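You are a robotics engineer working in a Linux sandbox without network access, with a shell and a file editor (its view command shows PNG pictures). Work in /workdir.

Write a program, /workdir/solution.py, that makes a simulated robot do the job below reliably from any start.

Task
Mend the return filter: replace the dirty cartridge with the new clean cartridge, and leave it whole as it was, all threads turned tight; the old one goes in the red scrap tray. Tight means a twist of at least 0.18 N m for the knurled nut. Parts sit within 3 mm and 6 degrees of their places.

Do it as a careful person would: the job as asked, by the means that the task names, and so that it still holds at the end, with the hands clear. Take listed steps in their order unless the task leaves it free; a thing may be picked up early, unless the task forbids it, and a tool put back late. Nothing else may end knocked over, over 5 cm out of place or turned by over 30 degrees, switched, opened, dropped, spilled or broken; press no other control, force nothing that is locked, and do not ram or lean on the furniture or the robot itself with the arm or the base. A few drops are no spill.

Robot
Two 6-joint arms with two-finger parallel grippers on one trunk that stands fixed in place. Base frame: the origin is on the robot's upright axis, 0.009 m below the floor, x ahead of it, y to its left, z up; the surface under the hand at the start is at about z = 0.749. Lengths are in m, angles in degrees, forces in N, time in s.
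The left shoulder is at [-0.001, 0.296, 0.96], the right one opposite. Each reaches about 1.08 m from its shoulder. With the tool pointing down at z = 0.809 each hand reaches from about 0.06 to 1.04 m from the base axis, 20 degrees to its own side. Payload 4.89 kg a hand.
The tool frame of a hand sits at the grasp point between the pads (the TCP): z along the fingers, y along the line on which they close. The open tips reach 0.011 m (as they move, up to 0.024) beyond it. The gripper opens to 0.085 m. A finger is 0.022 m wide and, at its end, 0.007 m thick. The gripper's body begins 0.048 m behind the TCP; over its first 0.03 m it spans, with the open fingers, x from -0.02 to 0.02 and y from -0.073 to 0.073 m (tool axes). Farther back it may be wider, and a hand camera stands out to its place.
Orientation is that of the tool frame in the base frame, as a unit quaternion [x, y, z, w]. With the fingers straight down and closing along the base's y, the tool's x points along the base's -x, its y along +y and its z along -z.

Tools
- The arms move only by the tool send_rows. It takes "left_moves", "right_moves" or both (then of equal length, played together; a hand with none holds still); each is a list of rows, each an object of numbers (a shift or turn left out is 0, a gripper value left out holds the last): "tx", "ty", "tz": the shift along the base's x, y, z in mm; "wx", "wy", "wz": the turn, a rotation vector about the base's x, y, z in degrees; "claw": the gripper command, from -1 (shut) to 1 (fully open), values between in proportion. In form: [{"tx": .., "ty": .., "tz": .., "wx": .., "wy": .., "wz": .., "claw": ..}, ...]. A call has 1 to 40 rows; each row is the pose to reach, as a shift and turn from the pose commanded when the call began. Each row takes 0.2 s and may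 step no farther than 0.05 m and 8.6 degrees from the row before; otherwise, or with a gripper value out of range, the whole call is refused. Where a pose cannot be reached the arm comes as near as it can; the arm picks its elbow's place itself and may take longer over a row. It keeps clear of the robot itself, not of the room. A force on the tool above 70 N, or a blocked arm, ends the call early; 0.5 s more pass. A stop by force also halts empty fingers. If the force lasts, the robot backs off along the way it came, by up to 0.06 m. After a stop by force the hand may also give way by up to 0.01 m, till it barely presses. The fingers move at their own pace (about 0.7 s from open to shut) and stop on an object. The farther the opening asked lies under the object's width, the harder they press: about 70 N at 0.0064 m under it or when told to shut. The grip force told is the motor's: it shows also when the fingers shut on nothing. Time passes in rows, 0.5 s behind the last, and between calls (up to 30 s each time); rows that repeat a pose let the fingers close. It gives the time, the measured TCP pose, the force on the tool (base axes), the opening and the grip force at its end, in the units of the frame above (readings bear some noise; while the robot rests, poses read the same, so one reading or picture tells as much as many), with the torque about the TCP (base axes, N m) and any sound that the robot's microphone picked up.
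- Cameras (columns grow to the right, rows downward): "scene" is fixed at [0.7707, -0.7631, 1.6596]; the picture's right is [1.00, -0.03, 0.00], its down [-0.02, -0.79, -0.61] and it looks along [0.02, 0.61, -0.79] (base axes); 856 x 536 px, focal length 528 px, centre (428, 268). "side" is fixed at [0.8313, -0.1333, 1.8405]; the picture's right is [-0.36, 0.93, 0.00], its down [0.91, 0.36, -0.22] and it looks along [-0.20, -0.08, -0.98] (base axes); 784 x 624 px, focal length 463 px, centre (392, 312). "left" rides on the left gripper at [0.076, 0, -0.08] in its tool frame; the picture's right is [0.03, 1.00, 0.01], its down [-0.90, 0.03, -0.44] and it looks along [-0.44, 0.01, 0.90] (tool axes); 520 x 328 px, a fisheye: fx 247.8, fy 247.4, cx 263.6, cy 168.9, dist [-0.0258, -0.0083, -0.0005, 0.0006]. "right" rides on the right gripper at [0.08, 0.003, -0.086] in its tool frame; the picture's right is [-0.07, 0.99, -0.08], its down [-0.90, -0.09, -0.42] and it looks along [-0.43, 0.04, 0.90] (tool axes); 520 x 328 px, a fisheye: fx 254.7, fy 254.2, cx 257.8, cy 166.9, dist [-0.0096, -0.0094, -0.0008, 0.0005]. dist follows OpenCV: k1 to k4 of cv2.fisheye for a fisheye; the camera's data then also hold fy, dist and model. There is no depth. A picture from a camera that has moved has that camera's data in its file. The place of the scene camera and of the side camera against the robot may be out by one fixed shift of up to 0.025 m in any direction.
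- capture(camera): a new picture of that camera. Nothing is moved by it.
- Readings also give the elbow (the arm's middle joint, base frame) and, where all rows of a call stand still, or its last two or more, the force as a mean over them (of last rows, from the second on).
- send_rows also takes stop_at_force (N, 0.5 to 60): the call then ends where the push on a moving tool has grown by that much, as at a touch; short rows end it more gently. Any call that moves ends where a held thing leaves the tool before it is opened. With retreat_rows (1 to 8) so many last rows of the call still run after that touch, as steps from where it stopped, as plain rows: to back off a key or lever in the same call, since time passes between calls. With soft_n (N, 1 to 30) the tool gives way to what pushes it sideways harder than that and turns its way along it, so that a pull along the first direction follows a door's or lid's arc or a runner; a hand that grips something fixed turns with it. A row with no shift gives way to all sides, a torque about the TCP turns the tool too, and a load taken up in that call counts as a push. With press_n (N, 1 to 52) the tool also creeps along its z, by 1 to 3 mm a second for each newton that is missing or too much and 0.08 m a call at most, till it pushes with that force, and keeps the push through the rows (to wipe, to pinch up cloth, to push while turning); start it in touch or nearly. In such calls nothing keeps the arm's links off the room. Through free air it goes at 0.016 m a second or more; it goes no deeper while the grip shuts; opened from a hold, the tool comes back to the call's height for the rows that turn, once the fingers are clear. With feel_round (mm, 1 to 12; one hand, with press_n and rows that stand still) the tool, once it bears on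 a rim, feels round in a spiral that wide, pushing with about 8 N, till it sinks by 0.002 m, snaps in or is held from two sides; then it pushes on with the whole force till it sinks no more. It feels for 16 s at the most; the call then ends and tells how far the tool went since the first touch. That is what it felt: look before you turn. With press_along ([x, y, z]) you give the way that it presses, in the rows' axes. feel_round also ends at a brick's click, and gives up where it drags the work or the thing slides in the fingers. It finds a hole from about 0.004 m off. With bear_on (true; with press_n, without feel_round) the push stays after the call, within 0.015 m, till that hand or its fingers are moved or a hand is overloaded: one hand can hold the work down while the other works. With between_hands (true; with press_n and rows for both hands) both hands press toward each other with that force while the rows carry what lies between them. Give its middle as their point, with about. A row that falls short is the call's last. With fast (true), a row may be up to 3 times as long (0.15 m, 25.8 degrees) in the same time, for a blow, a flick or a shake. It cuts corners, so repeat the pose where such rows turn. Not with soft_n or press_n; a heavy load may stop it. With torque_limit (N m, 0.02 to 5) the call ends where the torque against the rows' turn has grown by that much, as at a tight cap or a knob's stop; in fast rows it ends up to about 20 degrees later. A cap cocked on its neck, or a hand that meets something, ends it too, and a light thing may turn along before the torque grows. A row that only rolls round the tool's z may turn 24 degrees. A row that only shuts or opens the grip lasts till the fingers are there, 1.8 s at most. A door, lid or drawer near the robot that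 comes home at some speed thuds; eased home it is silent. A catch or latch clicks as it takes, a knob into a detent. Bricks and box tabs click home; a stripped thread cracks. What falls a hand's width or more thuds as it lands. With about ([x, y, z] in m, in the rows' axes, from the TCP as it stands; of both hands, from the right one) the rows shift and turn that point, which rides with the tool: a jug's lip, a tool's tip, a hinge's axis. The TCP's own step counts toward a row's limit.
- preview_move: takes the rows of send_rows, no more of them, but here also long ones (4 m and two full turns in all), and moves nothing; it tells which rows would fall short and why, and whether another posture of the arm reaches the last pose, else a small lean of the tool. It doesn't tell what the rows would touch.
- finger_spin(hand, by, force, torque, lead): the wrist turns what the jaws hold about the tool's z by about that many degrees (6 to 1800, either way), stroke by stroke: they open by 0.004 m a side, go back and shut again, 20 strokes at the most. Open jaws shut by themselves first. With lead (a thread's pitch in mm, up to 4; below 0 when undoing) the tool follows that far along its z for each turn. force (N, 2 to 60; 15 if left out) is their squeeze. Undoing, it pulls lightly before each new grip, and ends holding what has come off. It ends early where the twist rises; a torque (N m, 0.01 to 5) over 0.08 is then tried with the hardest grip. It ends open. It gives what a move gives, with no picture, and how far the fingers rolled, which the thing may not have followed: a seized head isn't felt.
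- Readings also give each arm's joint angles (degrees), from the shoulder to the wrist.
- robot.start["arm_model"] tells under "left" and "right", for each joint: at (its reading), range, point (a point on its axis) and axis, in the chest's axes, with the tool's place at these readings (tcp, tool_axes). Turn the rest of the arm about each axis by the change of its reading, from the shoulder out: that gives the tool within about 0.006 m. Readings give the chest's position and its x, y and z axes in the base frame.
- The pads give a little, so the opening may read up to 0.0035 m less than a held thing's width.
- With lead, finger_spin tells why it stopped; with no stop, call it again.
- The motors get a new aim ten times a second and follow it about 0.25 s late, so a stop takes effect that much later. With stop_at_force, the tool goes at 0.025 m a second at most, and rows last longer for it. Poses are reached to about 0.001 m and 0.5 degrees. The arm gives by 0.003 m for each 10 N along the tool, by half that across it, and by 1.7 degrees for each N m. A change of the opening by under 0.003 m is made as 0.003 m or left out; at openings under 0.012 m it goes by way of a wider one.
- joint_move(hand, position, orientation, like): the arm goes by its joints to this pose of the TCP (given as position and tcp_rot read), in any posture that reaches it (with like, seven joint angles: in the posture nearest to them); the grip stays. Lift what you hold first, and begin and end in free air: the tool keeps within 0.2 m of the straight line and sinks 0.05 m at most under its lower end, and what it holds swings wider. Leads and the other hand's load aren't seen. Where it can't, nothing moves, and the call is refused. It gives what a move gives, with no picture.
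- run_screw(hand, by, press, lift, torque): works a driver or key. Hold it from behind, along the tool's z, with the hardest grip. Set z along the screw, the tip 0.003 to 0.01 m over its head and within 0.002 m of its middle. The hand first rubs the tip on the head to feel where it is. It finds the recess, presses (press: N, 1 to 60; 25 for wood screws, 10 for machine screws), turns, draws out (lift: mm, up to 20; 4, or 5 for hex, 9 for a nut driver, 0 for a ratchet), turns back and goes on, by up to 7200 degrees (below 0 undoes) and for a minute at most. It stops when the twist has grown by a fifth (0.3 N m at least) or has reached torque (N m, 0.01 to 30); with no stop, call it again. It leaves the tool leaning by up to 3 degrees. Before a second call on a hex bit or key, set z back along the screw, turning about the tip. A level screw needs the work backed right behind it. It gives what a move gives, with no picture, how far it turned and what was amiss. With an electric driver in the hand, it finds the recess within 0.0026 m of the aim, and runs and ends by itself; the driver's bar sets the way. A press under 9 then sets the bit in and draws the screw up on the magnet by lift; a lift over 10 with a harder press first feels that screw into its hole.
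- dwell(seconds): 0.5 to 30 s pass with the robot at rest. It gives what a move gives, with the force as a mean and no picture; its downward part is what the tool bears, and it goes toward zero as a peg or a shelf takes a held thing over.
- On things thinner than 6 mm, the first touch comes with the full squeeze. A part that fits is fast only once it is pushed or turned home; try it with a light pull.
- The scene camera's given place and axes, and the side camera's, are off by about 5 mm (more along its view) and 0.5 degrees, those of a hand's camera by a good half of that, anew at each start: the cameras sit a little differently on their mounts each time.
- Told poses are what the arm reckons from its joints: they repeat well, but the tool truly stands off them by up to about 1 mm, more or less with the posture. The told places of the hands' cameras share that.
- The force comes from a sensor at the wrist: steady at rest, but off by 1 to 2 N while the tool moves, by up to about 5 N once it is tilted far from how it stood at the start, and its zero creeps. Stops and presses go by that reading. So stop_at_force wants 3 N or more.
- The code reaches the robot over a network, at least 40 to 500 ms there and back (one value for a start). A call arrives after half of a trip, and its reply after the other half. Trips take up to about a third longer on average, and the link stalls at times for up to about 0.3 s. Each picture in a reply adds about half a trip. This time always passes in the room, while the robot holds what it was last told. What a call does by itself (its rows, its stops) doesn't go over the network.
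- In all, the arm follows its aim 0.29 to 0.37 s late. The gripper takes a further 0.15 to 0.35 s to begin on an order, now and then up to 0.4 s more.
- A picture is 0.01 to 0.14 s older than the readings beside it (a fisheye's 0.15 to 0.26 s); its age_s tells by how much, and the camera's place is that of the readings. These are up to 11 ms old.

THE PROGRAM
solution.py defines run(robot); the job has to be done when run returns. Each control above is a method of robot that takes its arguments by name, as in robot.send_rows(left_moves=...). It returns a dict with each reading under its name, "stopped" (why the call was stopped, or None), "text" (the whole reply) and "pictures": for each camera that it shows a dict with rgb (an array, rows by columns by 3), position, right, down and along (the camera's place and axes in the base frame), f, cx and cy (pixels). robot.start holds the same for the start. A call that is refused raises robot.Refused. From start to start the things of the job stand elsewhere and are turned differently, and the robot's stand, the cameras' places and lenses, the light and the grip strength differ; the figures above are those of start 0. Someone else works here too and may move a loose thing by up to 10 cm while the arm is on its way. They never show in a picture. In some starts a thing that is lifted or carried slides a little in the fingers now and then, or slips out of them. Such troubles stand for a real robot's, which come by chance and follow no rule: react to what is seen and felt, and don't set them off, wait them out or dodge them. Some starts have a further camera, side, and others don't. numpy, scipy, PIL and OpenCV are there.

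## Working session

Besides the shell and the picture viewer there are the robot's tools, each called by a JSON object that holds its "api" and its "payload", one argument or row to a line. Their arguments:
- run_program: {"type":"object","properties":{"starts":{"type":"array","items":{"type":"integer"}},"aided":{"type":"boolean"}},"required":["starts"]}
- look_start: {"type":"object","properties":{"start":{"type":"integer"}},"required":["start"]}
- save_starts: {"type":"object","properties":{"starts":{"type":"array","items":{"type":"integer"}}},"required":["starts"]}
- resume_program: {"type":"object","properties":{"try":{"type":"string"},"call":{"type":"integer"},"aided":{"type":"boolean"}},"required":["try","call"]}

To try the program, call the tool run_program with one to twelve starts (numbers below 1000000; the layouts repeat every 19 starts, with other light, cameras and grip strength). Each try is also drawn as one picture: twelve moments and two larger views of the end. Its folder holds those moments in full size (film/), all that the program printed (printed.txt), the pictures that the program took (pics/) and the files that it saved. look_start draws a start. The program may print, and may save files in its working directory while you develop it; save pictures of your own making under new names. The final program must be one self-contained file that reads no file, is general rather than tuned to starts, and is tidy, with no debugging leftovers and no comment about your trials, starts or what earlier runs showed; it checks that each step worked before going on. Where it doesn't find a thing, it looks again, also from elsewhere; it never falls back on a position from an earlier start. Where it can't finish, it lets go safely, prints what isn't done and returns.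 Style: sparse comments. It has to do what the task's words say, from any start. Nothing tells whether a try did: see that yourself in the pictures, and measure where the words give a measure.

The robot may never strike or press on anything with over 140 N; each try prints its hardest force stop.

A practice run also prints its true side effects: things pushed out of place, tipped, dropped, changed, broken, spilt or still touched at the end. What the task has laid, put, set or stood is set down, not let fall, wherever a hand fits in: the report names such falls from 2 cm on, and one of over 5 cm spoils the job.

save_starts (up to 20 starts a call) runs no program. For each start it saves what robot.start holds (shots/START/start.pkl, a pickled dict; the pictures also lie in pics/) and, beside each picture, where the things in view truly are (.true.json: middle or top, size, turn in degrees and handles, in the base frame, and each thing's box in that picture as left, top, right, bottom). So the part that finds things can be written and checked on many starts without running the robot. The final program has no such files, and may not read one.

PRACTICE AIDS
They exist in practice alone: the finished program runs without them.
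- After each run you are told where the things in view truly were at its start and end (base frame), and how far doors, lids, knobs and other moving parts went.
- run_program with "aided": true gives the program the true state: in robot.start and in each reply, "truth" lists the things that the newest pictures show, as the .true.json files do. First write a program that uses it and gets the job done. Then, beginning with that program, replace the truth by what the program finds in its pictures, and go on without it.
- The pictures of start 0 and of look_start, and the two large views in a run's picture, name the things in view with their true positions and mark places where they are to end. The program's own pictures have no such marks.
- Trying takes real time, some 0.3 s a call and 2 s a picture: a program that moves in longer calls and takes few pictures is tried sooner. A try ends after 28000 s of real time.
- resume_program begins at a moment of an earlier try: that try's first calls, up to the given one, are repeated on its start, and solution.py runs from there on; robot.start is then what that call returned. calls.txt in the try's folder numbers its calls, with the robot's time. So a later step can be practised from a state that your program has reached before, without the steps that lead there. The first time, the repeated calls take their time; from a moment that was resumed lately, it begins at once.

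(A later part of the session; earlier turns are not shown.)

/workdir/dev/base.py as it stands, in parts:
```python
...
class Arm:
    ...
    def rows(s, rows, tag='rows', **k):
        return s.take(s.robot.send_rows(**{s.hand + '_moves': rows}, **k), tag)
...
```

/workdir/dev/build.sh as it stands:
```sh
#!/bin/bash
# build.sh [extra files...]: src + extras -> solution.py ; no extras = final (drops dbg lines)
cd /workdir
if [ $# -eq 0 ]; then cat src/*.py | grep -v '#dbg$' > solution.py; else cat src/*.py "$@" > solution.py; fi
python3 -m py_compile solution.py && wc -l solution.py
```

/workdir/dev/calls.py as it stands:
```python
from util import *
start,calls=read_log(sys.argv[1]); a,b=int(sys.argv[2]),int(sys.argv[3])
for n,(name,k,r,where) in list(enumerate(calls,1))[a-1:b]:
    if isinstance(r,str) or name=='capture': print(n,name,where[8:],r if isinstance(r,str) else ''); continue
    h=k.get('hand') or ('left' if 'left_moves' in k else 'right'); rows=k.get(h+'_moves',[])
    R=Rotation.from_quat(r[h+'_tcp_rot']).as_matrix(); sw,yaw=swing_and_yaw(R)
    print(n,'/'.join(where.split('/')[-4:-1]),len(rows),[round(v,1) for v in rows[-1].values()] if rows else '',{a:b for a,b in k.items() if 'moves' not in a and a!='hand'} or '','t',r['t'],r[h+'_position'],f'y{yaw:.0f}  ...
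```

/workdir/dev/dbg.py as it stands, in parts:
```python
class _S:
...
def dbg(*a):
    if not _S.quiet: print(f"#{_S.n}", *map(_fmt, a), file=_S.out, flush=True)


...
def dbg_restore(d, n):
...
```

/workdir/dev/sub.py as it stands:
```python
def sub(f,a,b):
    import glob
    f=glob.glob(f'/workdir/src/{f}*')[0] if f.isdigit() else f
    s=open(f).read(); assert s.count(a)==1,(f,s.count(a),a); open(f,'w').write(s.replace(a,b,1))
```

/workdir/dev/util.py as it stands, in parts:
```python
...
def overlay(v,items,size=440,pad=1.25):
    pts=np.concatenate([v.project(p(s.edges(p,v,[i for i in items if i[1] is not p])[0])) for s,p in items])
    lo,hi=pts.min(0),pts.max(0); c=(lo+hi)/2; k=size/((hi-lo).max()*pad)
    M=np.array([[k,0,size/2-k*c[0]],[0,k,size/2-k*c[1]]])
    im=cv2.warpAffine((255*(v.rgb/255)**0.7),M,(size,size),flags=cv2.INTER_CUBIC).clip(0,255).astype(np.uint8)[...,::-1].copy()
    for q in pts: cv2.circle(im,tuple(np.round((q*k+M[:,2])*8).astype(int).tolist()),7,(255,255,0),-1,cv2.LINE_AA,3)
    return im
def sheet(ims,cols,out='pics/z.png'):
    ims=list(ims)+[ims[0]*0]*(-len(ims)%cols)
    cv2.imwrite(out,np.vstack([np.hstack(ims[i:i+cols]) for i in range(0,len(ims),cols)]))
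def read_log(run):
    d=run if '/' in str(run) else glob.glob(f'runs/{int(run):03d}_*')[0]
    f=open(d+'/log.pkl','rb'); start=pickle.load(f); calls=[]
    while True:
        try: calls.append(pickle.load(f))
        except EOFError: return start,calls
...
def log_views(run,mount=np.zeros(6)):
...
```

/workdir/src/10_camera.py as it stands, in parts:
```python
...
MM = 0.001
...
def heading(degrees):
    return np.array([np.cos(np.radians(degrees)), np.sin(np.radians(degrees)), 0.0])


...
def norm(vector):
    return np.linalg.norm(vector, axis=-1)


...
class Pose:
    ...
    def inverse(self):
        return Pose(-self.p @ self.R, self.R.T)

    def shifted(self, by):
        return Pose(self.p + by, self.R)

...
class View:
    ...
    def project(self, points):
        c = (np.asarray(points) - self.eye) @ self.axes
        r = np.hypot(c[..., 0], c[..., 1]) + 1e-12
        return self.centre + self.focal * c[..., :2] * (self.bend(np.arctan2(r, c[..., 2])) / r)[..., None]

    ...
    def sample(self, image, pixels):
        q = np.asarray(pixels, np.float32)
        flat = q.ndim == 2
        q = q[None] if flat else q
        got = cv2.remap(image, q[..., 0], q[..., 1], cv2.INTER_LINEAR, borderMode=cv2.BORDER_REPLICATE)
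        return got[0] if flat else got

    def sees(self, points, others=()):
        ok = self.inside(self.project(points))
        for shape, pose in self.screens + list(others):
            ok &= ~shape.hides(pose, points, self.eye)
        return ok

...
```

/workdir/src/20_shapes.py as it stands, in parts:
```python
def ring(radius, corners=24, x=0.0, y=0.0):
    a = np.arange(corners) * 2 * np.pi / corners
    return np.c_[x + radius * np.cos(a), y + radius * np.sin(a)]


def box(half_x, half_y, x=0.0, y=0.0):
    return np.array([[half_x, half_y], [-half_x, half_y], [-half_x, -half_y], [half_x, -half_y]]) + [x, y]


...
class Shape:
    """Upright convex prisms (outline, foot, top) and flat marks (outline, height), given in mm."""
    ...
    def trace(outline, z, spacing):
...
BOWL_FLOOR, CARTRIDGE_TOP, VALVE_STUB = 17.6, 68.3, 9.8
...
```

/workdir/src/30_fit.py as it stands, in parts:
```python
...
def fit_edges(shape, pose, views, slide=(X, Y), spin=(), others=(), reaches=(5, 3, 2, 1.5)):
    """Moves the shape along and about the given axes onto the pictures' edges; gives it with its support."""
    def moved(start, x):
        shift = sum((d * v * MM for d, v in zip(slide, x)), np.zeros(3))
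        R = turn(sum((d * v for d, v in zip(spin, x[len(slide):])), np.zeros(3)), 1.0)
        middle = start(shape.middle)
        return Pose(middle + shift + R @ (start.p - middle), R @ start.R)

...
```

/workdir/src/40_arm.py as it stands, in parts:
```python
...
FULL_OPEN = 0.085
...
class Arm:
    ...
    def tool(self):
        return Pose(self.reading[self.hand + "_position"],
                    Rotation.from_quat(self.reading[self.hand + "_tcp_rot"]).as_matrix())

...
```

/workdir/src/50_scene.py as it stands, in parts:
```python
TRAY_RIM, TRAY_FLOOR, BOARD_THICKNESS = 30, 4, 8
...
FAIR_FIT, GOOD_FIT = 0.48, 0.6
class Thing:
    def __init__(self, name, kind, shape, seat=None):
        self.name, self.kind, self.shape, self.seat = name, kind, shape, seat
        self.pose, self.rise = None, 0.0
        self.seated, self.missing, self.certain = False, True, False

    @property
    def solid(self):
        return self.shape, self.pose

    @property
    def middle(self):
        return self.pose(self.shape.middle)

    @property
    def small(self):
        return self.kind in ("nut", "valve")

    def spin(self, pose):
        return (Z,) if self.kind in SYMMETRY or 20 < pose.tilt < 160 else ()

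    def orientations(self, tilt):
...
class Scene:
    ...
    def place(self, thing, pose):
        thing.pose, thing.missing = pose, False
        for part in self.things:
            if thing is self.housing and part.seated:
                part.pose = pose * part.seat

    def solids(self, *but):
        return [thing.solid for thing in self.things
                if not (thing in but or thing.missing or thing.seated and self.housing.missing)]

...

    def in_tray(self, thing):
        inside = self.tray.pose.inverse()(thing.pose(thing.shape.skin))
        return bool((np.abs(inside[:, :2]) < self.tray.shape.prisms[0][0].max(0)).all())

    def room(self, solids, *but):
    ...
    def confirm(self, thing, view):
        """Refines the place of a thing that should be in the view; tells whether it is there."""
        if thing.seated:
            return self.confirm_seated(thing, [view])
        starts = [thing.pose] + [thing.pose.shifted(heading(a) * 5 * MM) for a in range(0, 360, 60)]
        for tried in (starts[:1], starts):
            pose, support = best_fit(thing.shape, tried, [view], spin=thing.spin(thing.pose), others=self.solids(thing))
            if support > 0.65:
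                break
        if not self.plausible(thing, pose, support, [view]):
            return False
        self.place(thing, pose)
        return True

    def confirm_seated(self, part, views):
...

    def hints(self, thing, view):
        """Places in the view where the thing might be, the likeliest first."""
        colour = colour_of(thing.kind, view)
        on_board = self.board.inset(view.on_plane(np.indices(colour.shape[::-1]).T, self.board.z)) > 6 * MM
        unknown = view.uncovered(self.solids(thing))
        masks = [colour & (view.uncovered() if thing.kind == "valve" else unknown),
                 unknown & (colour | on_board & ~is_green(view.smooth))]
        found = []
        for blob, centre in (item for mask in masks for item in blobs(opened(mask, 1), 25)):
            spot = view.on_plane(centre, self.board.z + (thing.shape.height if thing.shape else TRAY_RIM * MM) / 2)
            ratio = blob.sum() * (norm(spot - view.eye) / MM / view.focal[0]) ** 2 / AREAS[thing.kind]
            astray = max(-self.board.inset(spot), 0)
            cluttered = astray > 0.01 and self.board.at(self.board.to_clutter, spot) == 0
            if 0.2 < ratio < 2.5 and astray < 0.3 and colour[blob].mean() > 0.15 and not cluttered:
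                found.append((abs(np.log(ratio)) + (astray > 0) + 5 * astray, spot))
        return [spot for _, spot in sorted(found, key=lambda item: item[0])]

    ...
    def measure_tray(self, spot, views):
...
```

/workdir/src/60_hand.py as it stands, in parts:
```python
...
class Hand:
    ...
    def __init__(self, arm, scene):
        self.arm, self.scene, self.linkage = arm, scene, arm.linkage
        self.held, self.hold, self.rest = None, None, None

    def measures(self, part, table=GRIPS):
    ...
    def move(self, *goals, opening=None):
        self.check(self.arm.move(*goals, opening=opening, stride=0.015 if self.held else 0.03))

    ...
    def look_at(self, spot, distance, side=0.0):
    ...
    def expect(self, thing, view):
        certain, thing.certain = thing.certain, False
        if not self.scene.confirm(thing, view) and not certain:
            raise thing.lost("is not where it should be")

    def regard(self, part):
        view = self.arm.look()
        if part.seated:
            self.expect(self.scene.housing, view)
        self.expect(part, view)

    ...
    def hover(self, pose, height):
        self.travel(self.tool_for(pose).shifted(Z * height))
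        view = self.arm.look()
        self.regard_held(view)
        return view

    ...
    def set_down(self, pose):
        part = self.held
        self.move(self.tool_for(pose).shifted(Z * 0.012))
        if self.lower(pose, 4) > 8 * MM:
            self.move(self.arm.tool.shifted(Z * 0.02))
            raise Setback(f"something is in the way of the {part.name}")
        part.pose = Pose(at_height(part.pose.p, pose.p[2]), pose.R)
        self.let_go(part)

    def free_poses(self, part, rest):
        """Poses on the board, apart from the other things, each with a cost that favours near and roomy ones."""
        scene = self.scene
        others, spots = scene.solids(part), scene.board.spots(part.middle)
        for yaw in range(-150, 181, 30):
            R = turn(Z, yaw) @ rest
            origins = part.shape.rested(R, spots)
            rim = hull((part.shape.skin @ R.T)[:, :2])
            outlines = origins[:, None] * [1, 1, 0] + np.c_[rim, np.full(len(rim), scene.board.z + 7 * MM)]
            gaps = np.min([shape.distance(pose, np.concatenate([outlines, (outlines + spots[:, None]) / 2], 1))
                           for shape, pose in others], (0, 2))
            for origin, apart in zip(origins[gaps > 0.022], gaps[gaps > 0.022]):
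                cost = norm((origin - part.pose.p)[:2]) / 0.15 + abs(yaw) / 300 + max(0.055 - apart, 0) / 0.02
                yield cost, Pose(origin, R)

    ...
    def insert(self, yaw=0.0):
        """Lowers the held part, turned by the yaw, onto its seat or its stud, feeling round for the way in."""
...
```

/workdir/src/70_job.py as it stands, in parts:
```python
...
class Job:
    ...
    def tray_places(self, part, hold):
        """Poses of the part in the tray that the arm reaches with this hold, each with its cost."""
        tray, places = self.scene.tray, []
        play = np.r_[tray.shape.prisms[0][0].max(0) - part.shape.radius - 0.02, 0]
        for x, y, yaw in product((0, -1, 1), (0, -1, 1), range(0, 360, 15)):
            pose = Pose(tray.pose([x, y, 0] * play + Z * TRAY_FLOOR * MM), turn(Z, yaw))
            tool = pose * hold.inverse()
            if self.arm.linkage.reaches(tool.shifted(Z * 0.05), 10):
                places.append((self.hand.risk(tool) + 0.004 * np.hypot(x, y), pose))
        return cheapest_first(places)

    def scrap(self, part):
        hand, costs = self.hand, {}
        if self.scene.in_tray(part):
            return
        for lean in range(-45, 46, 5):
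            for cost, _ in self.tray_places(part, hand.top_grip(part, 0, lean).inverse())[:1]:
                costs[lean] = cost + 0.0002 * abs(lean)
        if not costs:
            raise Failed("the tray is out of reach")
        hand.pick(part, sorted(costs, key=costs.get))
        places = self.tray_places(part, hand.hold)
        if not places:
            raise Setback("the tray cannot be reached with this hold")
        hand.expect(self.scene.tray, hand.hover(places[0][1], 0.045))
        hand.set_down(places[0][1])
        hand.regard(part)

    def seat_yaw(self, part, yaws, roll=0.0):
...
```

```bash
cd /workdir && cat > dev/t17.py <<'EOF'
from util import *
from util import _S
T=CARTRIDGE_TOP; r,c_=20.3,2.5
p,m=([(ring(21.2,36),0,c_),(ring(r,36),c_,T-c_),(ring(21.2,36),T-c_,T)],[(ring(9),T),(ring(9),0)])
res=[]
for s in (1,4,5,11):
    d=f'runs/014_start{s}'; ns=sorted(int(f.split('state')[1][:-4]) for f in glob.glob(d+'/state*'))
    st,scene=dbg_restore(d,ns[0]); _,V=log_views(d,st['mount']); V={v.n:v for v in V}
    for l in open(d+'/dbg.txt'):
        if 'cartridge' in l and ('plausible' in l or 'held' in l):
            n=int(l.split()[0][1:]); name=' '.join(l.split()[2:4]); k=3 if 'plausible3' in l else 1
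            vs=[V[m] for m in V if m<=n][-k:]; t=[t for t in vs[-1].truth if t['name']==name and 'centre' in t]
            if not t: continue
            c=np.array(t[0]['centre'])
            sh=Shape(p,m,scene.size,1.5); pose,sup=fit_edges(sh,Pose(c-sh.middle),vs,others=[scene.housing.solid])
            res.append((round(sup,2),s,n,l.split()[1]+name[:2],overlay(vs[0],[(sh,pose)],330)))
res.sort(key=lambda r:r[0]); print([r[:4] for r in res])
sheet([r[4] for r in res[:8]],4)
EOF
cd dev && python3 t17.py
```

```text
[(0.33, 11, 143, 'helddi'), (0.43, 4, 123, 'helddi'), (0.45, 4, 114, 'plausible1di'), (0.46, 11, 141, 'helddi'), (0.47, 11, 171, 'plausible1di'), (0.49, 11, 179, 'heldcl'), (0.5, 4, 139, 'plausible1di'), (0.5, 4, 146, 'helddi'), (0.53, 4, 160, 'heldcl'), (0.53, 11, 166, 'helddi'), (0.54, 4, 121, 'helddi'), (0.54, 11, 135, 'plausible1di'), (0.54, 11, 159, 'plausible1di'), (0.59, 11, 173, 'plausible1cl'), (0.6, 4, 151, 'plausible1di'), (0.6, 11, 39, 'plausible3cl'), (0.64, 4, 39, 'plausible3cl'), (0.65, 1, 150, 'heldcl'), (0.65, 5, 146, 'heldcl'), (0.66, 1, 144, 'plausible1cl'), (0.66, 4, 153, 'plausible1cl'), (0.69, 5, 39, 'plausible3cl'), (0.7, 5, 140, 'plausible1cl'), (0.71, 1, 39, 'plausible3cl'), (0.71, 5, 133, 'helddi'), (0.78, 1, 156, 'plausible1cl'), (0.79, 4, 165, 'plausible1cl'), (0.79, 11, 185, 'plausible1cl'), (0.82, 1, 142, 'plausible1di'), (0.82, 5, 152, 'plausible1cl'), (0.82, 11, 107, 'plausible1di'), (0.84, 1, 137, 'helddi'), (0.89, 1, 128, 'plausible1di'), (0.89, 5, 125, 'plausible1di'), (0.91, 11, 116, 'helddi'), (0.91, 11, 119, 'helddi'), (0.96, 5, 138, 'plausible1di')]
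```

View /workdir/pics/z.png

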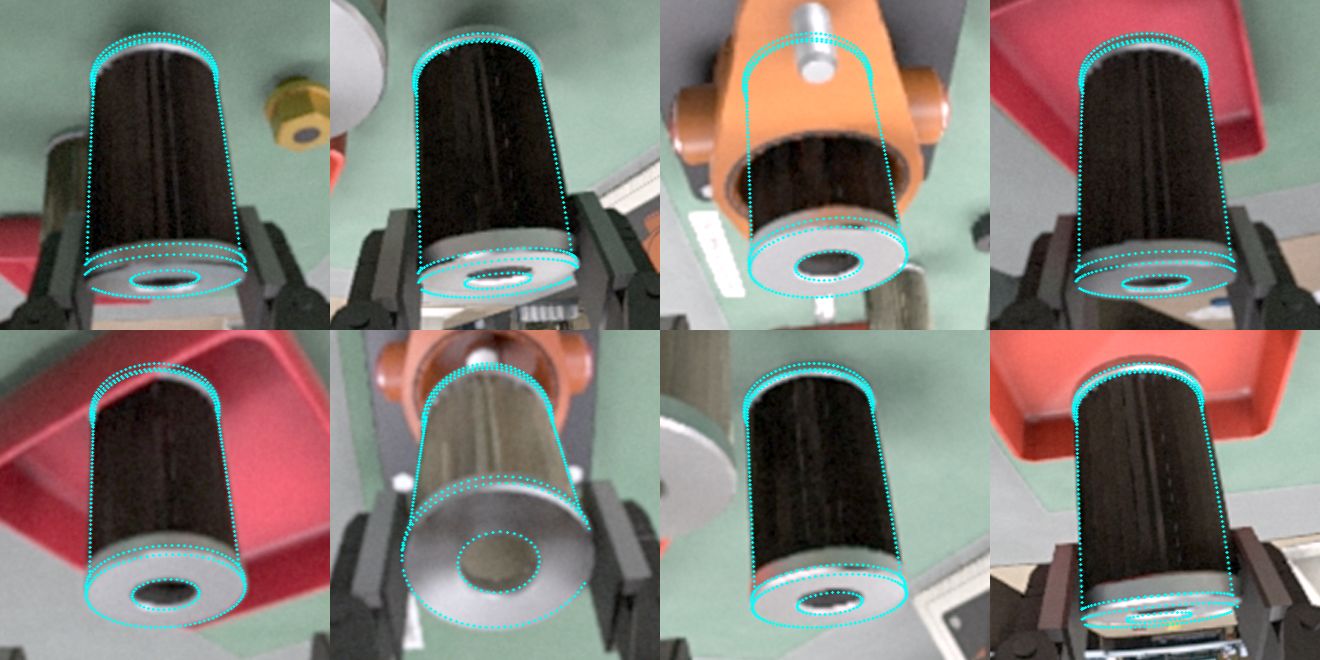

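```bash
cd /workdir && cat > dev/t17.py <<'EOF'
from util import *
from util import _S
cases=[]
for s in (1,4,5,11):
    d=f'runs/014_start{s}'; ns=sorted(int(f.split('state')[1][:-4]) for f in glob.glob(d+'/state*'))
    st,scene=dbg_restore(d,ns[0]); _,V=log_views(d,st['mount']); V={v.n:v for v in V}
    for l in open(d+'/dbg.txt'):
        if 'cartridge' in l and ('plausible' in l or 'held' in l):
            n=int(l.split()[0][1:]); name=' '.join(l.split()[2:4]); k=3 if 'plausible3' in l else 1
            vs=[V[m] for m in V if m<=n][-k:]; t=[t for t in vs[-1].truth if t['name']==name and 'centre' in t]
            if t: cases.append((vs,np.array(t[0]['centre']),scene,'held' in l))
def ev(R,r,c,T,h):
    out=[]
    for vs,m,scene,held in cases:
        sh=Shape([(ring(R,36),0,c),(ring(r,36),c,T-c),(ring(R,36),T-c,T)],[(ring(h),T),(ring(h),0)],scene.size,1.5)
        pose,sup=fit_edges(sh,Pose(m-sh.middle),vs,others=[scene.housing.solid],**(dict(slide=(X,Y,Z),spin=(X,Y)) if held else {}))
        out.append((sup,norm(pose(sh.middle)-m)/MM))
    o=np.array(out); print((R,r,c,T,h),o.mean(0).round(3),np.sort(o[:,0])[:4].round(2),flush=True)
for a in [(21.2,20.3,4,68.3,9),(21.2,20.3,4.5,68.3,9),(21.2,20.3,5,68.3,9),(21.2,20.7,4.5,68.3,9),(21.0,20.3,4.5,68.3,9),(21.2,20.3,4.5,67.6,9),(21.2,20.3,4.5,68.3,8.7),(21.2,20.3,4.5,68.3,9.3)]: ev(*a)
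EOF
cd dev && python3 t17.py
```

```text
(21.2, 20.3, 4, 68.3, 9) [0.679 1.163] [0.48 0.48 0.49 0.5 ]
(21.2, 20.3, 4.5, 68.3, 9) [0.691 1.03 ] [0.43 0.49 0.55 0.55]
(21.2, 20.3, 5, 68.3, 9) [0.698 1.011] [0.48 0.51 0.52 0.54]
(21.2, 20.7, 4.5, 68.3, 9) [0.703 1.107] [0.49 0.54 0.54 0.57]
(21.0, 20.3, 4.5, 68.3, 9) [0.681 1.013] [0.45 0.5  0.52 0.55]
(21.2, 20.3, 4.5, 67.6, 9) [0.696 1.   ] [0.49 0.53 0.55 0.55]
(21.2, 20.3, 4.5, 68.3, 8.7) [0.69  1.038] [0.44 0.48 0.54 0.55]
(21.2, 20.3, 4.5, 68.3, 9.3) [0.667 1.006] [0.42 0.49 0.54 0.54]
```

```bash
cd /workdir && cat > /tmp/e.py <<'EOF'
import sys; sys.path.insert(0,'/workdir/dev')
from sub import sub
sub('20','''    "cartridge": ([(ring(21.2, 36), 3, CARTRIDGE_TOP)], [(ring(9), CARTRIDGE_TOP), (ring(9), 0)], 1.5),
''','''    "cartridge": ([(ring(21.2, 36), 0, 4.8), (ring(20.6, 36), 4.8, 63.3), (ring(21.2, 36), 63.3, CARTRIDGE_TOP)],
                  [(ring(8.9), CARTRIDGE_TOP), (ring(8.9), 0)], 1.5),
''')
sub('20','17.6, 68.3, 9.8','17.7, 68.1, 9.8')
sub('50','''FAIR_FIT, GOOD_FIT = 0.48, 0.6
''','''# What a fit has to show: the least edge support and share of the thing's colour, and the greatest share of green.
LIKENESS = {"nut": (0.48, 0.15, 0.35), "valve": (0.45, 0.15, 0.35), "cartridge": (0.42, 0.1, 0.3),
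            "cover": (0.48, 0.15, 0.2), "housing": (0.48, 0, 0.3), "tray": (0.3, 0.2, 0.05)}
GOOD_FIT = 0.6
''')
sub('50','''        return support > FAIR_FIT and (thing is self.housing or counts[0] / 0.15 > counts[2] > counts[1] / 0.35)
''','''        edges, colour, green = LIKENESS[thing.kind]
        return support > edges and counts[0] >= colour * counts[2] and counts[1] < green * counts[2]
''')
EOF
python3 /tmp/e.py; grep -n FAIR_FIT src/*; cat runs/014_start*/dbg.txt | grep "plausible1 filter bowl" | sed -E 's/.*tilt 0 ([0-9.]+) \[[^ ]+ ([^]]+)\].*err (\[[^]]*\]).*/\1 \2 \3/' | sort | cut -c1-50 | (head -8; echo; tail -2); cat > dev/t18.py <<'EOF'
from util import *
from util import _S
_S.quiet=True
for s,n in ((1,137),(4,121),(4,146),(5,133),(11,116),(11,141),(11,166)):
    d=f'runs/014_start{s}'; ns=sorted(int(f.split('state')[1][:-4]) for f in glob.glob(d+'/state*'))
    st,sc0=dbg_restore(d,ns[0]); _,V=log_views(d,st['mount']); V={v.n:v for v in V}
    h=sc0.hints(sc0.tray,V[14]); tp,_=sc0.measure_tray(h[0],[V[n] for n in V if 25<n<=32])
    st,scene=dbg_restore(d,max(m for m in ns if m<n)); scene.tray.shape=sc0.tray.shape; c=scene['dirty cartridge']; c.seated=False; c.missing=False
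    t=[t for t in V[n].truth if t['name']=='dirty cartridge'][0]; c.pose=Pose(np.array(t['centre'])-c.shape.middle)
    row=[]
    for r in (0,0.015,0.03,0.06):
        for a in range(0,360,90) if r else (0,):
            scene.place(scene.tray,tp.shifted(heading(a+tp.yaw)*r)); ok=scene.confirm(scene.tray,V[n])
            row.append(f"{norm(scene.tray.pose.p-tp.p)/MM:.0f}" if ok else '-')
        row.append('|')
    print(s,n,*row)
EOF
cd dev; python3 t18.py
```

```text
0.5981 0.0099 [-0.3 -0.1  0.5]
0.6284 0.0073 [-1.   0.2 -0.6]
0.6406 0.032 [-0.8 -0.4 -0.6]
0.6568 0.035 [0.8 0.9 0.5]
0.6655 0.0083 [ 0.5  0.4 -0.6]
0.6709 0.029 [ 0.9 -0.1  0.5]
0.6721 0.03 [-0.6 -0.1 -0.6]
0.6751 0.0066 [ 0.5 -0.2 -0.6]

1 137 1 | 12 17 - - | - 30 - - | - 68 - - |
4 121 3 | 16 - 21 - | - - - - | - - - - |
4 146 3 | 12 - 18 - | - - 38 - | - - 62 - |
5 133 1 | 7 12 - - | - 24 - - | - 59 - - |
11 116 1 | - 10 17 - | - - 20 - | - - 62 - |
11 141 2 | 22 - - - | 22 - - - | 67 - - - |
11 166 2 | 19 - - 8 | 22 - - - | - - - - |
```

```bash
cd /workdir && cat > /tmp/e.py <<'EOF'
import sys; sys.path.insert(0,'/workdir/dev')
from sub import sub
sub('50',''', "tray": (0.3, 0.2, 0.05)}''','}')
sub('50','''            return self.confirm_seated(thing, [view])
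''','''            return self.confirm_seated(thing, [view])
        if thing is self.tray:
            return self.confirm_tray(view)
''')
sub('50','''    def hints(self, thing, view):''','''    def confirm_tray(self, view):
        """Whether no board shows just inside the tray's outline, and no tray just outside it."""
        wrong = []
        for margin, z, test in ((-8 * MM, TRAY_RIM * MM, is_green), (10 * MM, 0, is_orange)):
            points = self.tray.pose(Shape.trace(box(*self.tray_half + margin), z, 3 * MM)[0])
            wrong.extend(test(view.sample(view.smooth, view.project(points)))[view.sees(points, self.solids())])
        dbg("tray check", len(wrong), np.mean(wrong))  #dbg
        return len(wrong) > 30 and np.mean(wrong) < 0.06

    def hints(self, thing, view):''')
sub('50','''    def in_tray(self, thing):
        inside = self.tray.pose.inverse()(thing.pose(thing.shape.skin))
        return bool((np.abs(inside[:, :2]) < self.tray.shape.prisms[0][0].max(0)).all())
''','''    @property
    def tray_half(self):
        return self.tray.shape.prisms[0][0].max(0)

    def in_tray(self, thing):
        inside = self.tray.pose.inverse()(thing.pose(thing.shape.skin))
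        return bool((np.abs(inside[:, :2]) < self.tray_half).all())
''')
sub('70','tray.shape.prisms[0][0].max(0) - part','self.scene.tray_half - part')
EOF
python3 /tmp/e.py; cd dev; sed -i 's/^_S.quiet=True/import io/; s/ok=scene.confirm(scene.tray,V\[n\])/_S.out=io.StringIO(); ok=scene.confirm(scene.tray,V[n])/; s/row.append(f"{norm.*/row.append("%s:%.2f"%(_S.out.getvalue().split()[-2],float(_S.out.getvalue().split()[-1])))/' t18.py; python3 t18.py
```

```text
#0 tray 1027 -438.5 125.2 149.4 49.76 0.9766
1 137 224:0.00 | 168:0.39 182:0.05 193:0.42 236:0.28 | 144:0.39 152:0.00 191:0.26 228:0.29 | 130:0.51 133:0.32 190:0.22 241:0.32 |
4 121 145:0.00 | 162:0.21 140:0.34 114:0.04 149:0.01 | 197:0.46 174:0.59 94:0.10 191:0.24 | 182:0.62 140:0.67 77:0.09 177:0.16 |
4 146 109:0.00 | 142:0.15 104:0.40 92:0.03 118:0.02 | 156:0.33 91:0.49 84:0.04 151:0.26 | 196:0.57 102:0.73 79:0.04 145:0.18 |
5 133 200:0.00 | 184:0.40 217:0.23 205:0.39 206:0.19 | 140:0.54 191:0.24 156:0.31 221:0.21 | 136:0.60 148:0.28 169:0.27 276:0.28 |
11 116 144:0.00 | 175:0.25 123:0.38 119:0.00 130:0.53 | 196:0.27 93:0.45 100:0.00 131:0.29 | 216:0.33 94:0.64 55:0.29 151:0.23 |
11 141 205:0.00 | 217:0.20 193:0.26 193:0.03 202:0.27 | 214:0.29 181:0.34 169:0.18 188:0.30 | 196:0.38 126:0.66 124:0.19 179:0.11 |
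11 166 192:0.00 | 201:0.27 181:0.25 179:0.03 202:0.25 | 199:0.38 166:0.30 159:0.18 211:0.25 | 196:0.47 129:0.44 127:0.23 196:0.29 |
```

```bash
cd /workdir && cat > dev/moved.py <<'EOF'
from util import *
# things that changed place between two pictures while not near the hand in either
for d in sys.argv[1:]:
    start,calls=read_log(d); last={}; tool=None; h=None
    for n,(name,k,r,where) in enumerate(calls,1):
        if isinstance(r,str): continue
        if name=='capture': h=k['camera']
        elif h in('left','right'): tool=np.array(r[h+'_position']); w=r[h+'_gripper_width']
        if name!='capture' or tool is None: continue
        for t in r.get('truth') or []:
            c=t.get('centre') or t.get('top')
            if c is None or 'nut' in t['name']: continue
            key=t['name']+str('centre' in t); c=np.array(c); held='hover' in where and norm(c-tool)<0.07
            if key in last and norm(c-last[key][0])>0.006 and not held and not last[key][2]:
                print(d[5:],t['name'],'#',last[key][1],'->',n,last[key][0],c,'tilt',t.get('tilt'),where.split('/')[-4:-1])
            last[key]=(c,n,held)
EOF
cd dev; python3 moved.py $(cd ..; ls -d runs/01[234]_start*); python3 calls.py runs/013_start4 96 106 | cut -c1-200; python3 calls.py runs/013_start4 120 136 | cut -c1-200
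```

```text
013_start4 bypass valve # 131 -> 136 [0.815 0.088 0.755] [0.881 0.045 0.756] tilt 102 ['find', 'outlooks', 'look_at']
013_start5 bypass valve # 136 -> 145 [0.758 0.086 0.751] [ 0.807 -0.048  0.752] tilt 54 ['find', 'outlooks', 'look_at']
013_start6 motor oil bottle # 6 -> 6 [ 0.598 -0.367  0.852] [0.669 0.342 0.852] tilt 0 ['run', 'survey', 'look_over']
013_start6 motor oil bottle # 6 -> 8 [0.669 0.342 0.852] [ 0.598 -0.367  0.852] tilt 0 ['run', 'survey', 'look_over']
013_start6 motor oil bottle # 8 -> 8 [ 0.598 -0.367  0.852] [0.669 0.342 0.852] tilt 0 ['run', 'survey', 'look_over']
013_start6 motor oil bottle # 10 -> 12 [0.669 0.342 0.852] [ 0.598 -0.367  0.852] tilt 0 ['run', 'survey', 'look_over']
013_start6 motor oil bottle # 12 -> 12 [ 0.598 -0.367  0.852] [0.669 0.342 0.852] tilt 0 ['run', 'survey', 'look_over']
013_start6 motor oil bottle # 12 -> 14 [0.669 0.342 0.852] [ 0.598 -0.367  0.852] tilt 0 ['run', 'survey', 'look_over']
013_start6 motor oil bottle # 14 -> 14 [ 0.598 -0.367  0.852] [0.669 0.342 0.852] tilt 0 ['run', 'survey', 'look_over']
013_start6 motor oil bottle # 14 -> 19 [0.669 0.342 0.852] [ 0.598 -0.367  0.852] tilt 0 ['run', 'run', 'survey']
013_start6 motor oil bottle # 19 -> 19 [ 0.598 -0.367  0.852] [0.669 0.342 0.852] tilt 0 ['run', 'run', 'survey']
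013_start6 motor oil bottle # 19 -> 21 [0.669 0.342 0.852] [ 0.598 -0.367  0.852] tilt 0 ['run', 'run', 'survey']
013_start6 motor oil bottle # 21 -> 21 [ 0.598 -0.367  0.852] [0.669 0.342 0.852] tilt 0 ['run', 'run', 'survey']
013_start6 motor oil bottle # 21 -> 23 [0.669 0.342 0.852] [ 0.598 -0.367  0.852] tilt 0 ['run', 'run', 'survey']
013_start6 motor oil bottle # 23 -> 23 [ 0.598 -0.367  0.852] [0.669 0.342 0.852] tilt 0 ['run', 'run', 'survey']
013_start6 motor oil bottle # 23 -> 25 [0.669 0.342 0.852] [ 0.598 -0.367  0.852] tilt 0 ['run', 'run', 'survey']
013_start6 motor oil bottle # 25 -> 25 [ 0.598 -0.367  0.852] [0.669 0.342 0.852] tilt 0 ['run', 'run', 'survey']
013_start6 motor oil bottle # 25 -> 27 [0.669 0.342 0.852] [ 0.598 -0.367  0.852] tilt 0 ['find', 'outlooks', 'look_at']
013_start6 motor oil bottle # 27 -> 27 [ 0.598 -0.367  0.852] [0.669 0.342 0.852] tilt 0 ['find', 'outlooks', 'look_at']
013_start6 motor oil bottle # 27 -> 29 [0.669 0.342 0.852] [ 0.598 -0.367  0.852] tilt 0 ['find', 'outlooks', 'look_at']
013_start6 motor oil bottle # 29 -> 29 [ 0.598 -0.367  0.852] [0.669 0.342 0.852] tilt 0 ['find', 'outlooks', 'look_at']
013_start6 motor oil bottle # 29 -> 31 [0.669 0.342 0.852] [ 0.598 -0.367  0.852] tilt 0 ['run', 'find', 'look_at']
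013_start6 motor oil bottle # 31 -> 31 [ 0.598 -0.367  0.852] [0.669 0.342 0.852] tilt 0 ['run', 'find', 'look_at']
013_start6 motor oil bottle # 31 -> 33 [0.669 0.342 0.852] [ 0.598 -0.367  0.852] tilt 0 ['run', 'find', 'look_at']
013_start6 motor oil bottle # 33 -> 33 [ 0.598 -0.367  0.852] [0.669 0.342 0.852] tilt 0 ['run', 'find', 'look_at']
013_start6 motor oil bottle # 33 -> 35 [0.669 0.342 0.852] [ 0.598 -0.367  0.852] tilt 0 ['run', 'find', 'look_at']
013_start6 motor oil bottle # 35 -> 35 [ 0.598 -0.367  0.852] [0.669 0.342 0.852] tilt 0 ['run', 'find', 'look_at']
013_start6 motor oil bottle # 35 -> 37 [0.669 0.342 0.852] [ 0.598 -0.367  0.852] tilt 0 ['run', 'find', 'look_at']
013_start6 motor oil bottle # 37 -> 37 [ 0.598 -0.367  0.852] [0.669 0.342 0.852] tilt 0 ['run', 'find', 'look_at']
013_start6 motor oil bottle # 37 -> 39 [0.669 0.342 0.852] [ 0.598 -0.367  0.852] tilt 0 ['run', 'find', 'look_at']
013_start6 motor oil bottle # 39 -> 39 [ 0.598 -0.367  0.852] [0.669 0.342 0.852] tilt 0 ['run', 'find', 'look_at']
013_start6 motor oil bottle # 39 -> 41 [0.669 0.342 0.852] [ 0.598 -0.367  0.852] tilt 0 ['run', 'find', 'look_at']
013_start6 motor oil bottle # 41 -> 41 [ 0.598 -0.367  0.852] [0.669 0.342 0.852] tilt 0 ['run', 'find', 'look_at']
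013_start6 motor oil bottle # 41 -> 43 [0.669 0.342 0.852] [ 0.598 -0.367  0.852] tilt 0 ['unscrew', 'reach_round', 'regard']
013_start6 motor oil bottle # 43 -> 43 [ 0.598 -0.367  0.852] [0.669 0.342 0.852] tilt 0 ['unscrew', 'reach_round', 'regard']
013_start6 motor oil bottle # 43 -> 54 [0.669 0.342 0.852] [ 0.598 -0.367  0.852] tilt 0 ['unscrew', 'park', 'hover']
013_start6 motor oil bottle # 54 -> 54 [ 0.598 -0.367  0.852] [0.669 0.342 0.852] tilt 0 ['unscrew', 'park', 'hover']
013_start6 motor oil bottle # 54 -> 59 [0.669 0.342 0.852] [ 0.598 -0.367  0.852] tilt 0 ['unscrew', 'park', 'regard']
013_start6 motor oil bottle # 59 -> 59 [ 0.598 -0.367  0.852] [0.669 0.342 0.852] tilt 0 ['unscrew', 'park', 'regard']
013_start6 motor oil bottle # 59 -> 62 [0.669 0.342 0.852] [ 0.598 -0.367  0.852] tilt 0 ['unscrew', 'reach_round', 'regard']
013_start6 motor oil bottle # 62 -> 62 [ 0.598 -0.367  0.852] [0.669 0.342 0.852] tilt 0 ['unscrew', 'reach_round', 'regard']
013_start6 motor oil bottle # 62 -> 72 [0.669 0.342 0.852] [ 0.598 -0.367  0.852] tilt 0 ['unscrew', 'park', 'hover']
013_start6 motor oil bottle # 72 -> 72 [ 0.598 -0.367  0.852] [0.669 0.342 0.852] tilt 0 ['unscrew', 'park', 'hover']
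013_start6 motor oil bottle # 72 -> 77 [0.669 0.342 0.852] [ 0.598 -0.367  0.852] tilt 0 ['unscrew', 'park', 'regard']
013_start6 motor oil bottle # 77 -> 77 [ 0.598 -0.367  0.852] [0.669 0.342 0.852] tilt 0 ['unscrew', 'park', 'regard']
013_start6 motor oil bottle # 77 -> 80 [0.669 0.342 0.852] [ 0.598 -0.367  0.852] tilt 0 ['pick', 'reach_round', 'regard']
013_start6 motor oil bottle # 80 -> 80 [ 0.598 -0.367  0.852] [0.669 0.342 0.852] tilt 0 ['pick', 'reach_round', 'regard']
013_start6 motor oil bottle # 80 -> 89 [0.669 0.342 0.852] [ 0.598 -0.367  0.852] tilt 0 ['lay_aside', 'park', 'hover']
013_start6 motor oil bottle # 89 -> 89 [ 0.598 -0.367  0.852] [0.669 0.342 0.852] tilt 0 ['lay_aside', 'park', 'hover']
013_start6 motor oil bottle # 89 -> 94 [0.669 0.342 0.852] [ 0.598 -0.367  0.852] tilt 0 ['lay_aside', 'park', 'regard']
013_start6 motor oil bottle # 94 -> 94 [ 0.598 -0.367  0.852] [0.669 0.342 0.852] tilt 0 ['lay_aside', 'park', 'regard']
013_start6 motor oil bottle # 94 -> 96 [0.669 0.342 0.852] [ 0.598 -0.367  0.852] tilt 0 ['pick', 'reach_round', 'regard']
013_start6 motor oil bottle # 96 -> 96 [ 0.598 -0.367  0.852] [0.669 0.342 0.852] tilt 0 ['pick', 'reach_round', 'regard']
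013_start6 motor oil bottle # 103 -> 103 [0.669 0.342 0.852] [ 0.598 -0.367  0.852] tilt 0 ['lay_aside', 'park', 'hover']
013_start6 motor oil bottle # 103 -> 108 [ 0.598 -0.367  0.852] [0.669 0.342 0.852] tilt 0 ['lay_aside', 'park', 'regard']
013_start6 motor oil bottle # 108 -> 108 [0.669 0.342 0.852] [ 0.598 -0.367  0.852] tilt 0 ['lay_aside', 'park', 'regard']
013_start6 motor oil bottle # 110 -> 110 [ 0.598 -0.367  0.852] [0.669 0.342 0.852] tilt 0 ['pick', 'reach_round', 'regard']
013_start6 motor oil bottle # 110 -> 117 [0.669 0.342 0.852] [ 0.598 -0.367  0.852] tilt 0 ['attempt', 'scrap', 'hover']
013_start6 motor oil bottle # 117 -> 117 [ 0.598 -0.367  0.852] [0.669 0.342 0.852] tilt 0 ['attempt', 'scrap', 'hover']
013_start6 motor oil bottle # 117 -> 122 [0.669 0.342 0.852] [ 0.598 -0.367  0.852] tilt 0 ['attempt', 'scrap', 'regard']
013_start6 motor oil bottle # 122 -> 122 [ 0.598 -0.367  0.852] [0.669 0.342 0.852] tilt 0 ['attempt', 'scrap', 'regard']
013_start6 motor oil bottle # 122 -> 124 [0.669 0.342 0.852] [ 0.598 -0.367  0.852] tilt 0 ['pick', 'reach_round', 'regard']
013_start6 motor oil bottle # 124 -> 124 [ 0.598 -0.367  0.852] [0.669 0.342 0.852] tilt 0 ['pick', 'reach_round', 'regard']
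013_start6 motor oil bottle # 124 -> 131 [0.669 0.342 0.852] [ 0.598 -0.367  0.852] tilt 0 ['fit', 'insert', 'hover']
013_start6 motor oil bottle # 131 -> 131 [ 0.598 -0.367  0.852] [0.669 0.342 0.852] tilt 0 ['fit', 'insert', 'hover']
013_start6 motor oil bottle # 131 -> 136 [0.669 0.342 0.852] [ 0.598 -0.367  0.852] tilt 0 ['attempt', 'fit', 'regard']
013_start6 motor oil bottle # 136 -> 136 [ 0.598 -0.367  0.852] [0.669 0.342 0.852] tilt 0 ['attempt', 'fit', 'regard']
013_start6 motor oil bottle # 138 -> 138 [0.669 0.342 0.852] [ 0.598 -0.367  0.852] tilt 0 ['pick', 'reach_round', 'regard']
013_start6 motor oil bottle # 145 -> 145 [ 0.598 -0.367  0.852] [0.669 0.342 0.852] tilt 0 ['fit', 'insert', 'hover']
013_start6 motor oil bottle # 145 -> 154 [0.669 0.342 0.852] [ 0.598 -0.367  0.852] tilt 0 ['attempt', 'fit', 'regard']
013_start6 motor oil bottle # 154 -> 154 [ 0.598 -0.367  0.852] [0.669 0.342 0.852] tilt 0 ['attempt', 'fit', 'regard']
013_start6 motor oil bottle # 154 -> 156 [0.669 0.342 0.852] [ 0.598 -0.367  0.852] tilt 0 ['pick', 'reach_round', 'regard']
013_start6 motor oil bottle # 156 -> 156 [ 0.598 -0.367  0.852] [0.669 0.342 0.852] tilt 0 ['pick', 'reach_round', 'regard']
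013_start6 motor oil bottle # 156 -> 162 [0.669 0.342 0.852] [ 0.598 -0.367  0.852] tilt 0 ['fit', 'insert', 'hover']
013_start6 motor oil bottle # 162 -> 162 [ 0.598 -0.367  0.852] [0.669 0.342 0.852] tilt 0 ['fit', 'insert', 'hover']
013_start6 motor oil bottle # 162 -> 167 [0.669 0.342 0.852] [ 0.598 -0.367  0.852] tilt 0 ['attempt', 'fit', 'regard']
013_start6 motor oil bottle # 167 -> 167 [ 0.598 -0.367  0.852] [0.669 0.342 0.852] tilt 0 ['attempt', 'fit', 'regard']
013_start6 motor oil bottle # 167 -> 169 [0.669 0.342 0.852] [ 0.598 -0.367  0.852] tilt 0 ['pick', 'reach_round', 'regard']
013_start6 motor oil bottle # 169 -> 169 [ 0.598 -0.367  0.852] [0.669 0.342 0.852] tilt 0 ['pick', 'reach_round', 'regard']
013_start6 motor oil bottle # 169 -> 179 [0.669 0.342 0.852] [ 0.598 -0.367  0.852] tilt 0 ['screw_on', 'insert', 'hover']
013_start6 motor oil bottle # 179 -> 179 [ 0.598 -0.367  0.852] [0.669 0.342 0.852] tilt 0 ['screw_on', 'insert', 'hover']
013_start6 motor oil bottle # 179 -> 186 [0.669 0.342 0.852] [ 0.598 -0.367  0.852] tilt 0 ['attempt', 'screw_on', 'regard']
013_start6 motor oil bottle # 186 -> 186 [ 0.598 -0.367  0.852] [0.669 0.342 0.852] tilt 0 ['attempt', 'screw_on', 'regard']
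013_start6 motor oil bottle # 186 -> 188 [0.669 0.342 0.852] [ 0.598 -0.367  0.852] tilt 0 ['pick', 'reach_round', 'regard']
013_start6 motor oil bottle # 188 -> 188 [ 0.598 -0.367  0.852] [0.669 0.342 0.852] tilt 0 ['pick', 'reach_round', 'regard']
013_start6 motor oil bottle # 188 -> 197 [0.669 0.342 0.852] [ 0.598 -0.367  0.852] tilt 0 ['screw_on', 'insert', 'hover']
013_start6 motor oil bottle # 197 -> 197 [ 0.598 -0.367  0.852] [0.669 0.342 0.852] tilt 0 ['screw_on', 'insert', 'hover']
013_start6 motor oil bottle # 197 -> 206 [0.669 0.342 0.852] [ 0.598 -0.367  0.852] tilt 0 ['attempt', 'screw_on', 'regard']
013_start6 motor oil bottle # 206 -> 206 [ 0.598 -0.367  0.852] [0.669 0.342 0.852] tilt 0 ['attempt', 'screw_on', 'regard']
96 let_go/rise/move 4 [0.0, 0.0, 50.0, 0.0, -0.0, 0.0]  t 498.3 [0.8167, 0.0872, 0.8293] y4 s0.0 w 0.042 F [1.0, -0.2, 0.7] 
97 capture attempt/lay_aside/park/regard/look 
98 reach_round/travel/move 8 [-106.8, -24.1, 50.6, -2.8, 39.9, -0.6, 0.5]  t 501.6 [0.7105, 0.0632, 0.8798] y4 s39.5 w 0.0631 F [1.7, -0.1, -0.2] 
99 capture attempt/scrap/pick/reach_round/regard/look 
100 reach_round/settle/move 3 [-1.3, 0.2, -23.3, -0.0, 0.5, 0.1]  t 503.4 [0.7094, 0.0637, 0.8568] y4 s40.4 w 0.0631 F [1.1, -0.2, 0.3] 
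101 pick/reach_round/settle 4 [-0.1, -0.2, -0.2, 0.1, -0.3, 0.0]  t 505.1 [0.709, 0.0632, 0.8564] y4 s40.1 w 0.0631 F [1.3, -0.1, 0.3] 
102 pick/reach_round/feel 12 [-0.0, -0.0, -26.5, 0.0, 0.0, 0.0] {'stop_at_force': 5.0} t 508.4 [0.7089, 0.0633, 0.8295] y4 s40.1 w 0.0631 F [1.4, 0.0, 0.6] 
103 scrap/pick/grip 3 [0.0, 0.0, 0.0, 0.0, 0.0, 0.0, -1.0]  t 510.6 [0.709, 0.0632, 0.8298] y4 s40.1 w 0.0432 F [1.6, -0.3, 0.5] 
104 pick/take/feel 11 [0.0, 0.0, 49.0, 0.0, 0.0, 0.0] {'stop_at_force': 55} t 513.7 [0.7085, 0.0633, 0.8788] y4 s40.1 w 0.0432 F [1.1, 0.0, -1.3] 
105 hover/travel/move 3 [0.0, 0.0, 10.0, 0.0, -0.0, 0.0]  t 515.4 [0.7083, 0.0631, 0.8883] y4 s40.1 w 0.0432 F [0.9, -0.2, -1.6] 
106 hover/travel/move 40 [307.9, 15.0, -26.7, -1.2, -1.3, -167.4]  t 524.3 [1.0168, 0.0782, 0.8612] y-163 s39.2 w 0.0432 F [-0.1, 0.6, 0.0] 
120 hover/travel/move 3 [0.0, 0.0, 20.0, -0.0, -0.0, 0.0]  t 551.0 [0.8968, 0.1252, 0.8325] y4 s0.3 w 0.0432 F [0.4, -0.4, 0.0] 
121 hover/travel/move 15 [-195.5, -62.4, 65.3, -0.2, -0.1, 0.2]  t 554.9 [0.7012, 0.063, 0.8977] y4 s0.3 w 0.0432 F [1.0, -0.8, 0.2] 
122 capture attempt/fit/insert/hover/look 
123 insert/settle/move 3 [0.4, -0.8, -20.9, 0.2, -0.1, 0.1]  t 556.7 [0.7013, 0.0629, 0.8764] y4 s0.3 w 0.0432 F [1.7, -0.4, 0.8] 
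124 fit/insert/settle 4 [0.2, -0.5, 0.3, -0.2, 0.1, -0.4]  t 558.4 [0.7019, 0.0614, 0.8771] y4 s0.3 w 0.0432 F [0.8, -0.7, 0.5] 
125 fit/insert/settle 4 [-0.2, 0.6, -0.2, -0.2, 0.1, 0.0]  t 560.1 [0.7015, 0.0627, 0.8769] y4 s0.4 w 0.0432 F [0.9, -0.5, 0.7] 
126 fit/insert/settle 4 [0.1, -0.3, -0.0, 0.2, -0.1, 0.0]  t 561.7 [0.7015, 0.0627, 0.8773] y4 s0.4 w 0.0432 F [1.0, -0.8, 0.5] 
127 fit/insert/settle 4 [0.1, -0.3, -0.3, 0.2, -0.1, 0.0]  t 563.4 [0.7019, 0.0612, 0.8766] y4 s0.3 w 0.0432 F [0.6, -0.4, 0.7] 
128 insert/lower/feel 23 [-0.0, -0.0, -52.8, 0.0, 0.0, 0.0] {'stop_at_force': 5.0} t 568.6 [0.7014, 0.0616, 0.8304] y4 s0.3 w 0.0432 F [0.9, -0.6, 1.9] stopped in row 22 (left h
129 fit/let_go/grip 3 [0.0, 0.0, 0.0, 0.0, 0.0, 0.0, 0.5]  t 570.6 [0.7013, 0.0616, 0.8305] y4 s0.3 w 0.0628 F [0.8, -0.6, 1.8] 
130 let_go/rise/move 4 [0.0, 0.0, 50.0, -0.0, 0.0, -0.0]  t 572.3 [0.7013, 0.0614, 0.8804] y4 s0.3 w 0.0628 F [1.3, -0.9, 0.1] 
131 capture attempt/fit/regard/look 
132 reach_round/travel/move 7 [113.9, 26.1, -50.5, -0.2, 0.1, 1.6, -0.0]  t 575.0 [0.8154, 0.0884, 0.8299] y5 s0.2 w 0.042 F [0.7, -0.2, 0.8] 
133 capture attempt/fit/pick/reach_round/regard/look 
134 look_at/travel/move 5 [0.0, 0.0, 70.0, -0.0, -0.0, 0.0]  t 577.4 [0.8156, 0.0877, 0.8995] y5 s0.3 w 0.042 F [1.0, -0.2, -0.3] 
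135 look_at/travel/move 9 [-0.4, -0.2, 182.1, -0.2, 0.1, -19.6, 1.0]  t 580.0 [0.8145, 0.0878, 1.0824] y-14 s0.4 w 0.0852 F [1.0, -0.4, 0.6] 
136 capture attempt/find/outlooks/look_at/look 
```

```bash
cd /workdir && sed -i "s/if c is None or 'nut' in t\['name'\]: continue/if c is None or not any(k in t['name'] for k in ('cartridge','valve','cover','bowl','tray','leaflet')): continue/" dev/moved.py && cat > /tmp/e.py <<'EOF'
import sys; sys.path.insert(0,'/workdir/dev')
from sub import sub
sub('60','''        self.held, self.hold, self.rest = None, None, None
''','''        self.held, self.hold, self.rest, self.shunned = None, None, None, []
''')
sub('60','''            self.move(self.arm.tool.shifted(Z * 0.02))
            raise Setback''','''            self.move(self.arm.tool.shifted(Z * 0.02))
            self.shunned.append((part.shape, pose))
            for thing in self.scene.things:
                thing.missing |= thing is not part and not thing.seated and thing is not self.scene.housing
            raise Setback''')
sub('60','''        scene = self.scene
        others, spots = scene.solids(part), scene''','''        scene = self.scene
        others, spots = [thing.solid for thing in scene.things if thing is not part] + self.shunned, scene''')
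sub('60','''        others, spots = [thing.solid for thing in scene.things if thing is not part] + self.shunned, scene.board.spots(part.middle)
''','''        others = [thing.solid for thing in scene.things if thing is not part] + self.shunned
''')
sub('60','''        scene = self.scene
        others = [thing''','''        scene, spots = self.scene, self.scene.board.spots(part.middle)
        others = [thing''')
sub('70','''        hand, costs = self.hand, {}
''','''        hand, tray, costs = self.hand, self.scene.tray, {}
''')
sub('70','''        hand.expect(self.scene.tray, hand.hover(places[0][1], 0.045))
        hand.set_down(places[0][1])
        hand.regard(part)
''','''        hand.expect(tray, hand.hover(places[0][1], 0.04))
        hand.set_down(places[0][1])
        view = hand.look_at(tray.pose.p, 0.2)
        hand.expect(part, view)
        hand.expect(tray, view)
''')
EOF
python3 /tmp/e.py; cat > dev/drop.py <<'EOF'


# dev only: lets go of the held part in mid carry, to exercise the recovery
_DROP = dict(p=0.55, most=7, kinds=("nut", "valve", "cover", "cartridge"))
_send = Arm.send


def _dropping_send(self, rows, **options):
    job = _S.job
    part = job and job.hand.held
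    if part and len(rows) > 7 and any(f.name == "travel" for f in _tb.extract_stack()):
        if not hasattr(_S, "rng"):
            _S.rng, _S.dropped = np.random.default_rng(int(job.scene.size * 1e7)), set()
        key = (part.name, [f.name for f in _tb.extract_stack() if f.name in vars(Job)][1])
        if key not in _S.dropped and len(_S.dropped) < _DROP["most"] and part.kind in _DROP["kinds"] and _S.rng.random() < _DROP["p"]:
            _S.dropped.add(key)
            k = int(_S.rng.integers(0, len(rows) - 4))
            claw = 2 * (self.opening + 0.012) / FULL_OPEN - 1
            dbg("DROP", part.name, k, len(rows))
            _send(self, rows[:k] + [dict(r, claw=claw) for r in rows[k:k + 4]])
            _send(self, [self.row(opening=0)] * 3)
            return "dropped"
    return _send(self, rows, **options)


Arm.send = _dropping_send
EOF
dev/build.sh dev/dbg.py dev/hook.py dev/drop.py; cd dev; timeout 60 python3 t11.py 1 2>&1 | tail -3 | cut -c1-150
```

```text
1758 solution.py
#9 lowered clean cartridge [0 0 -8] (array([-54.2535, -35.7988,   0.    ]), 123.41851734774338) risk 0.011
#14 round clean cartridge [0 0 0] (array([ 0., -0.,  0.]), 3.418517347743338) risk 0.005
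#15 take clean cartridge 0.04312 0.04062 0.04562 [7.2e-18 7.8e-35 0.071]
```

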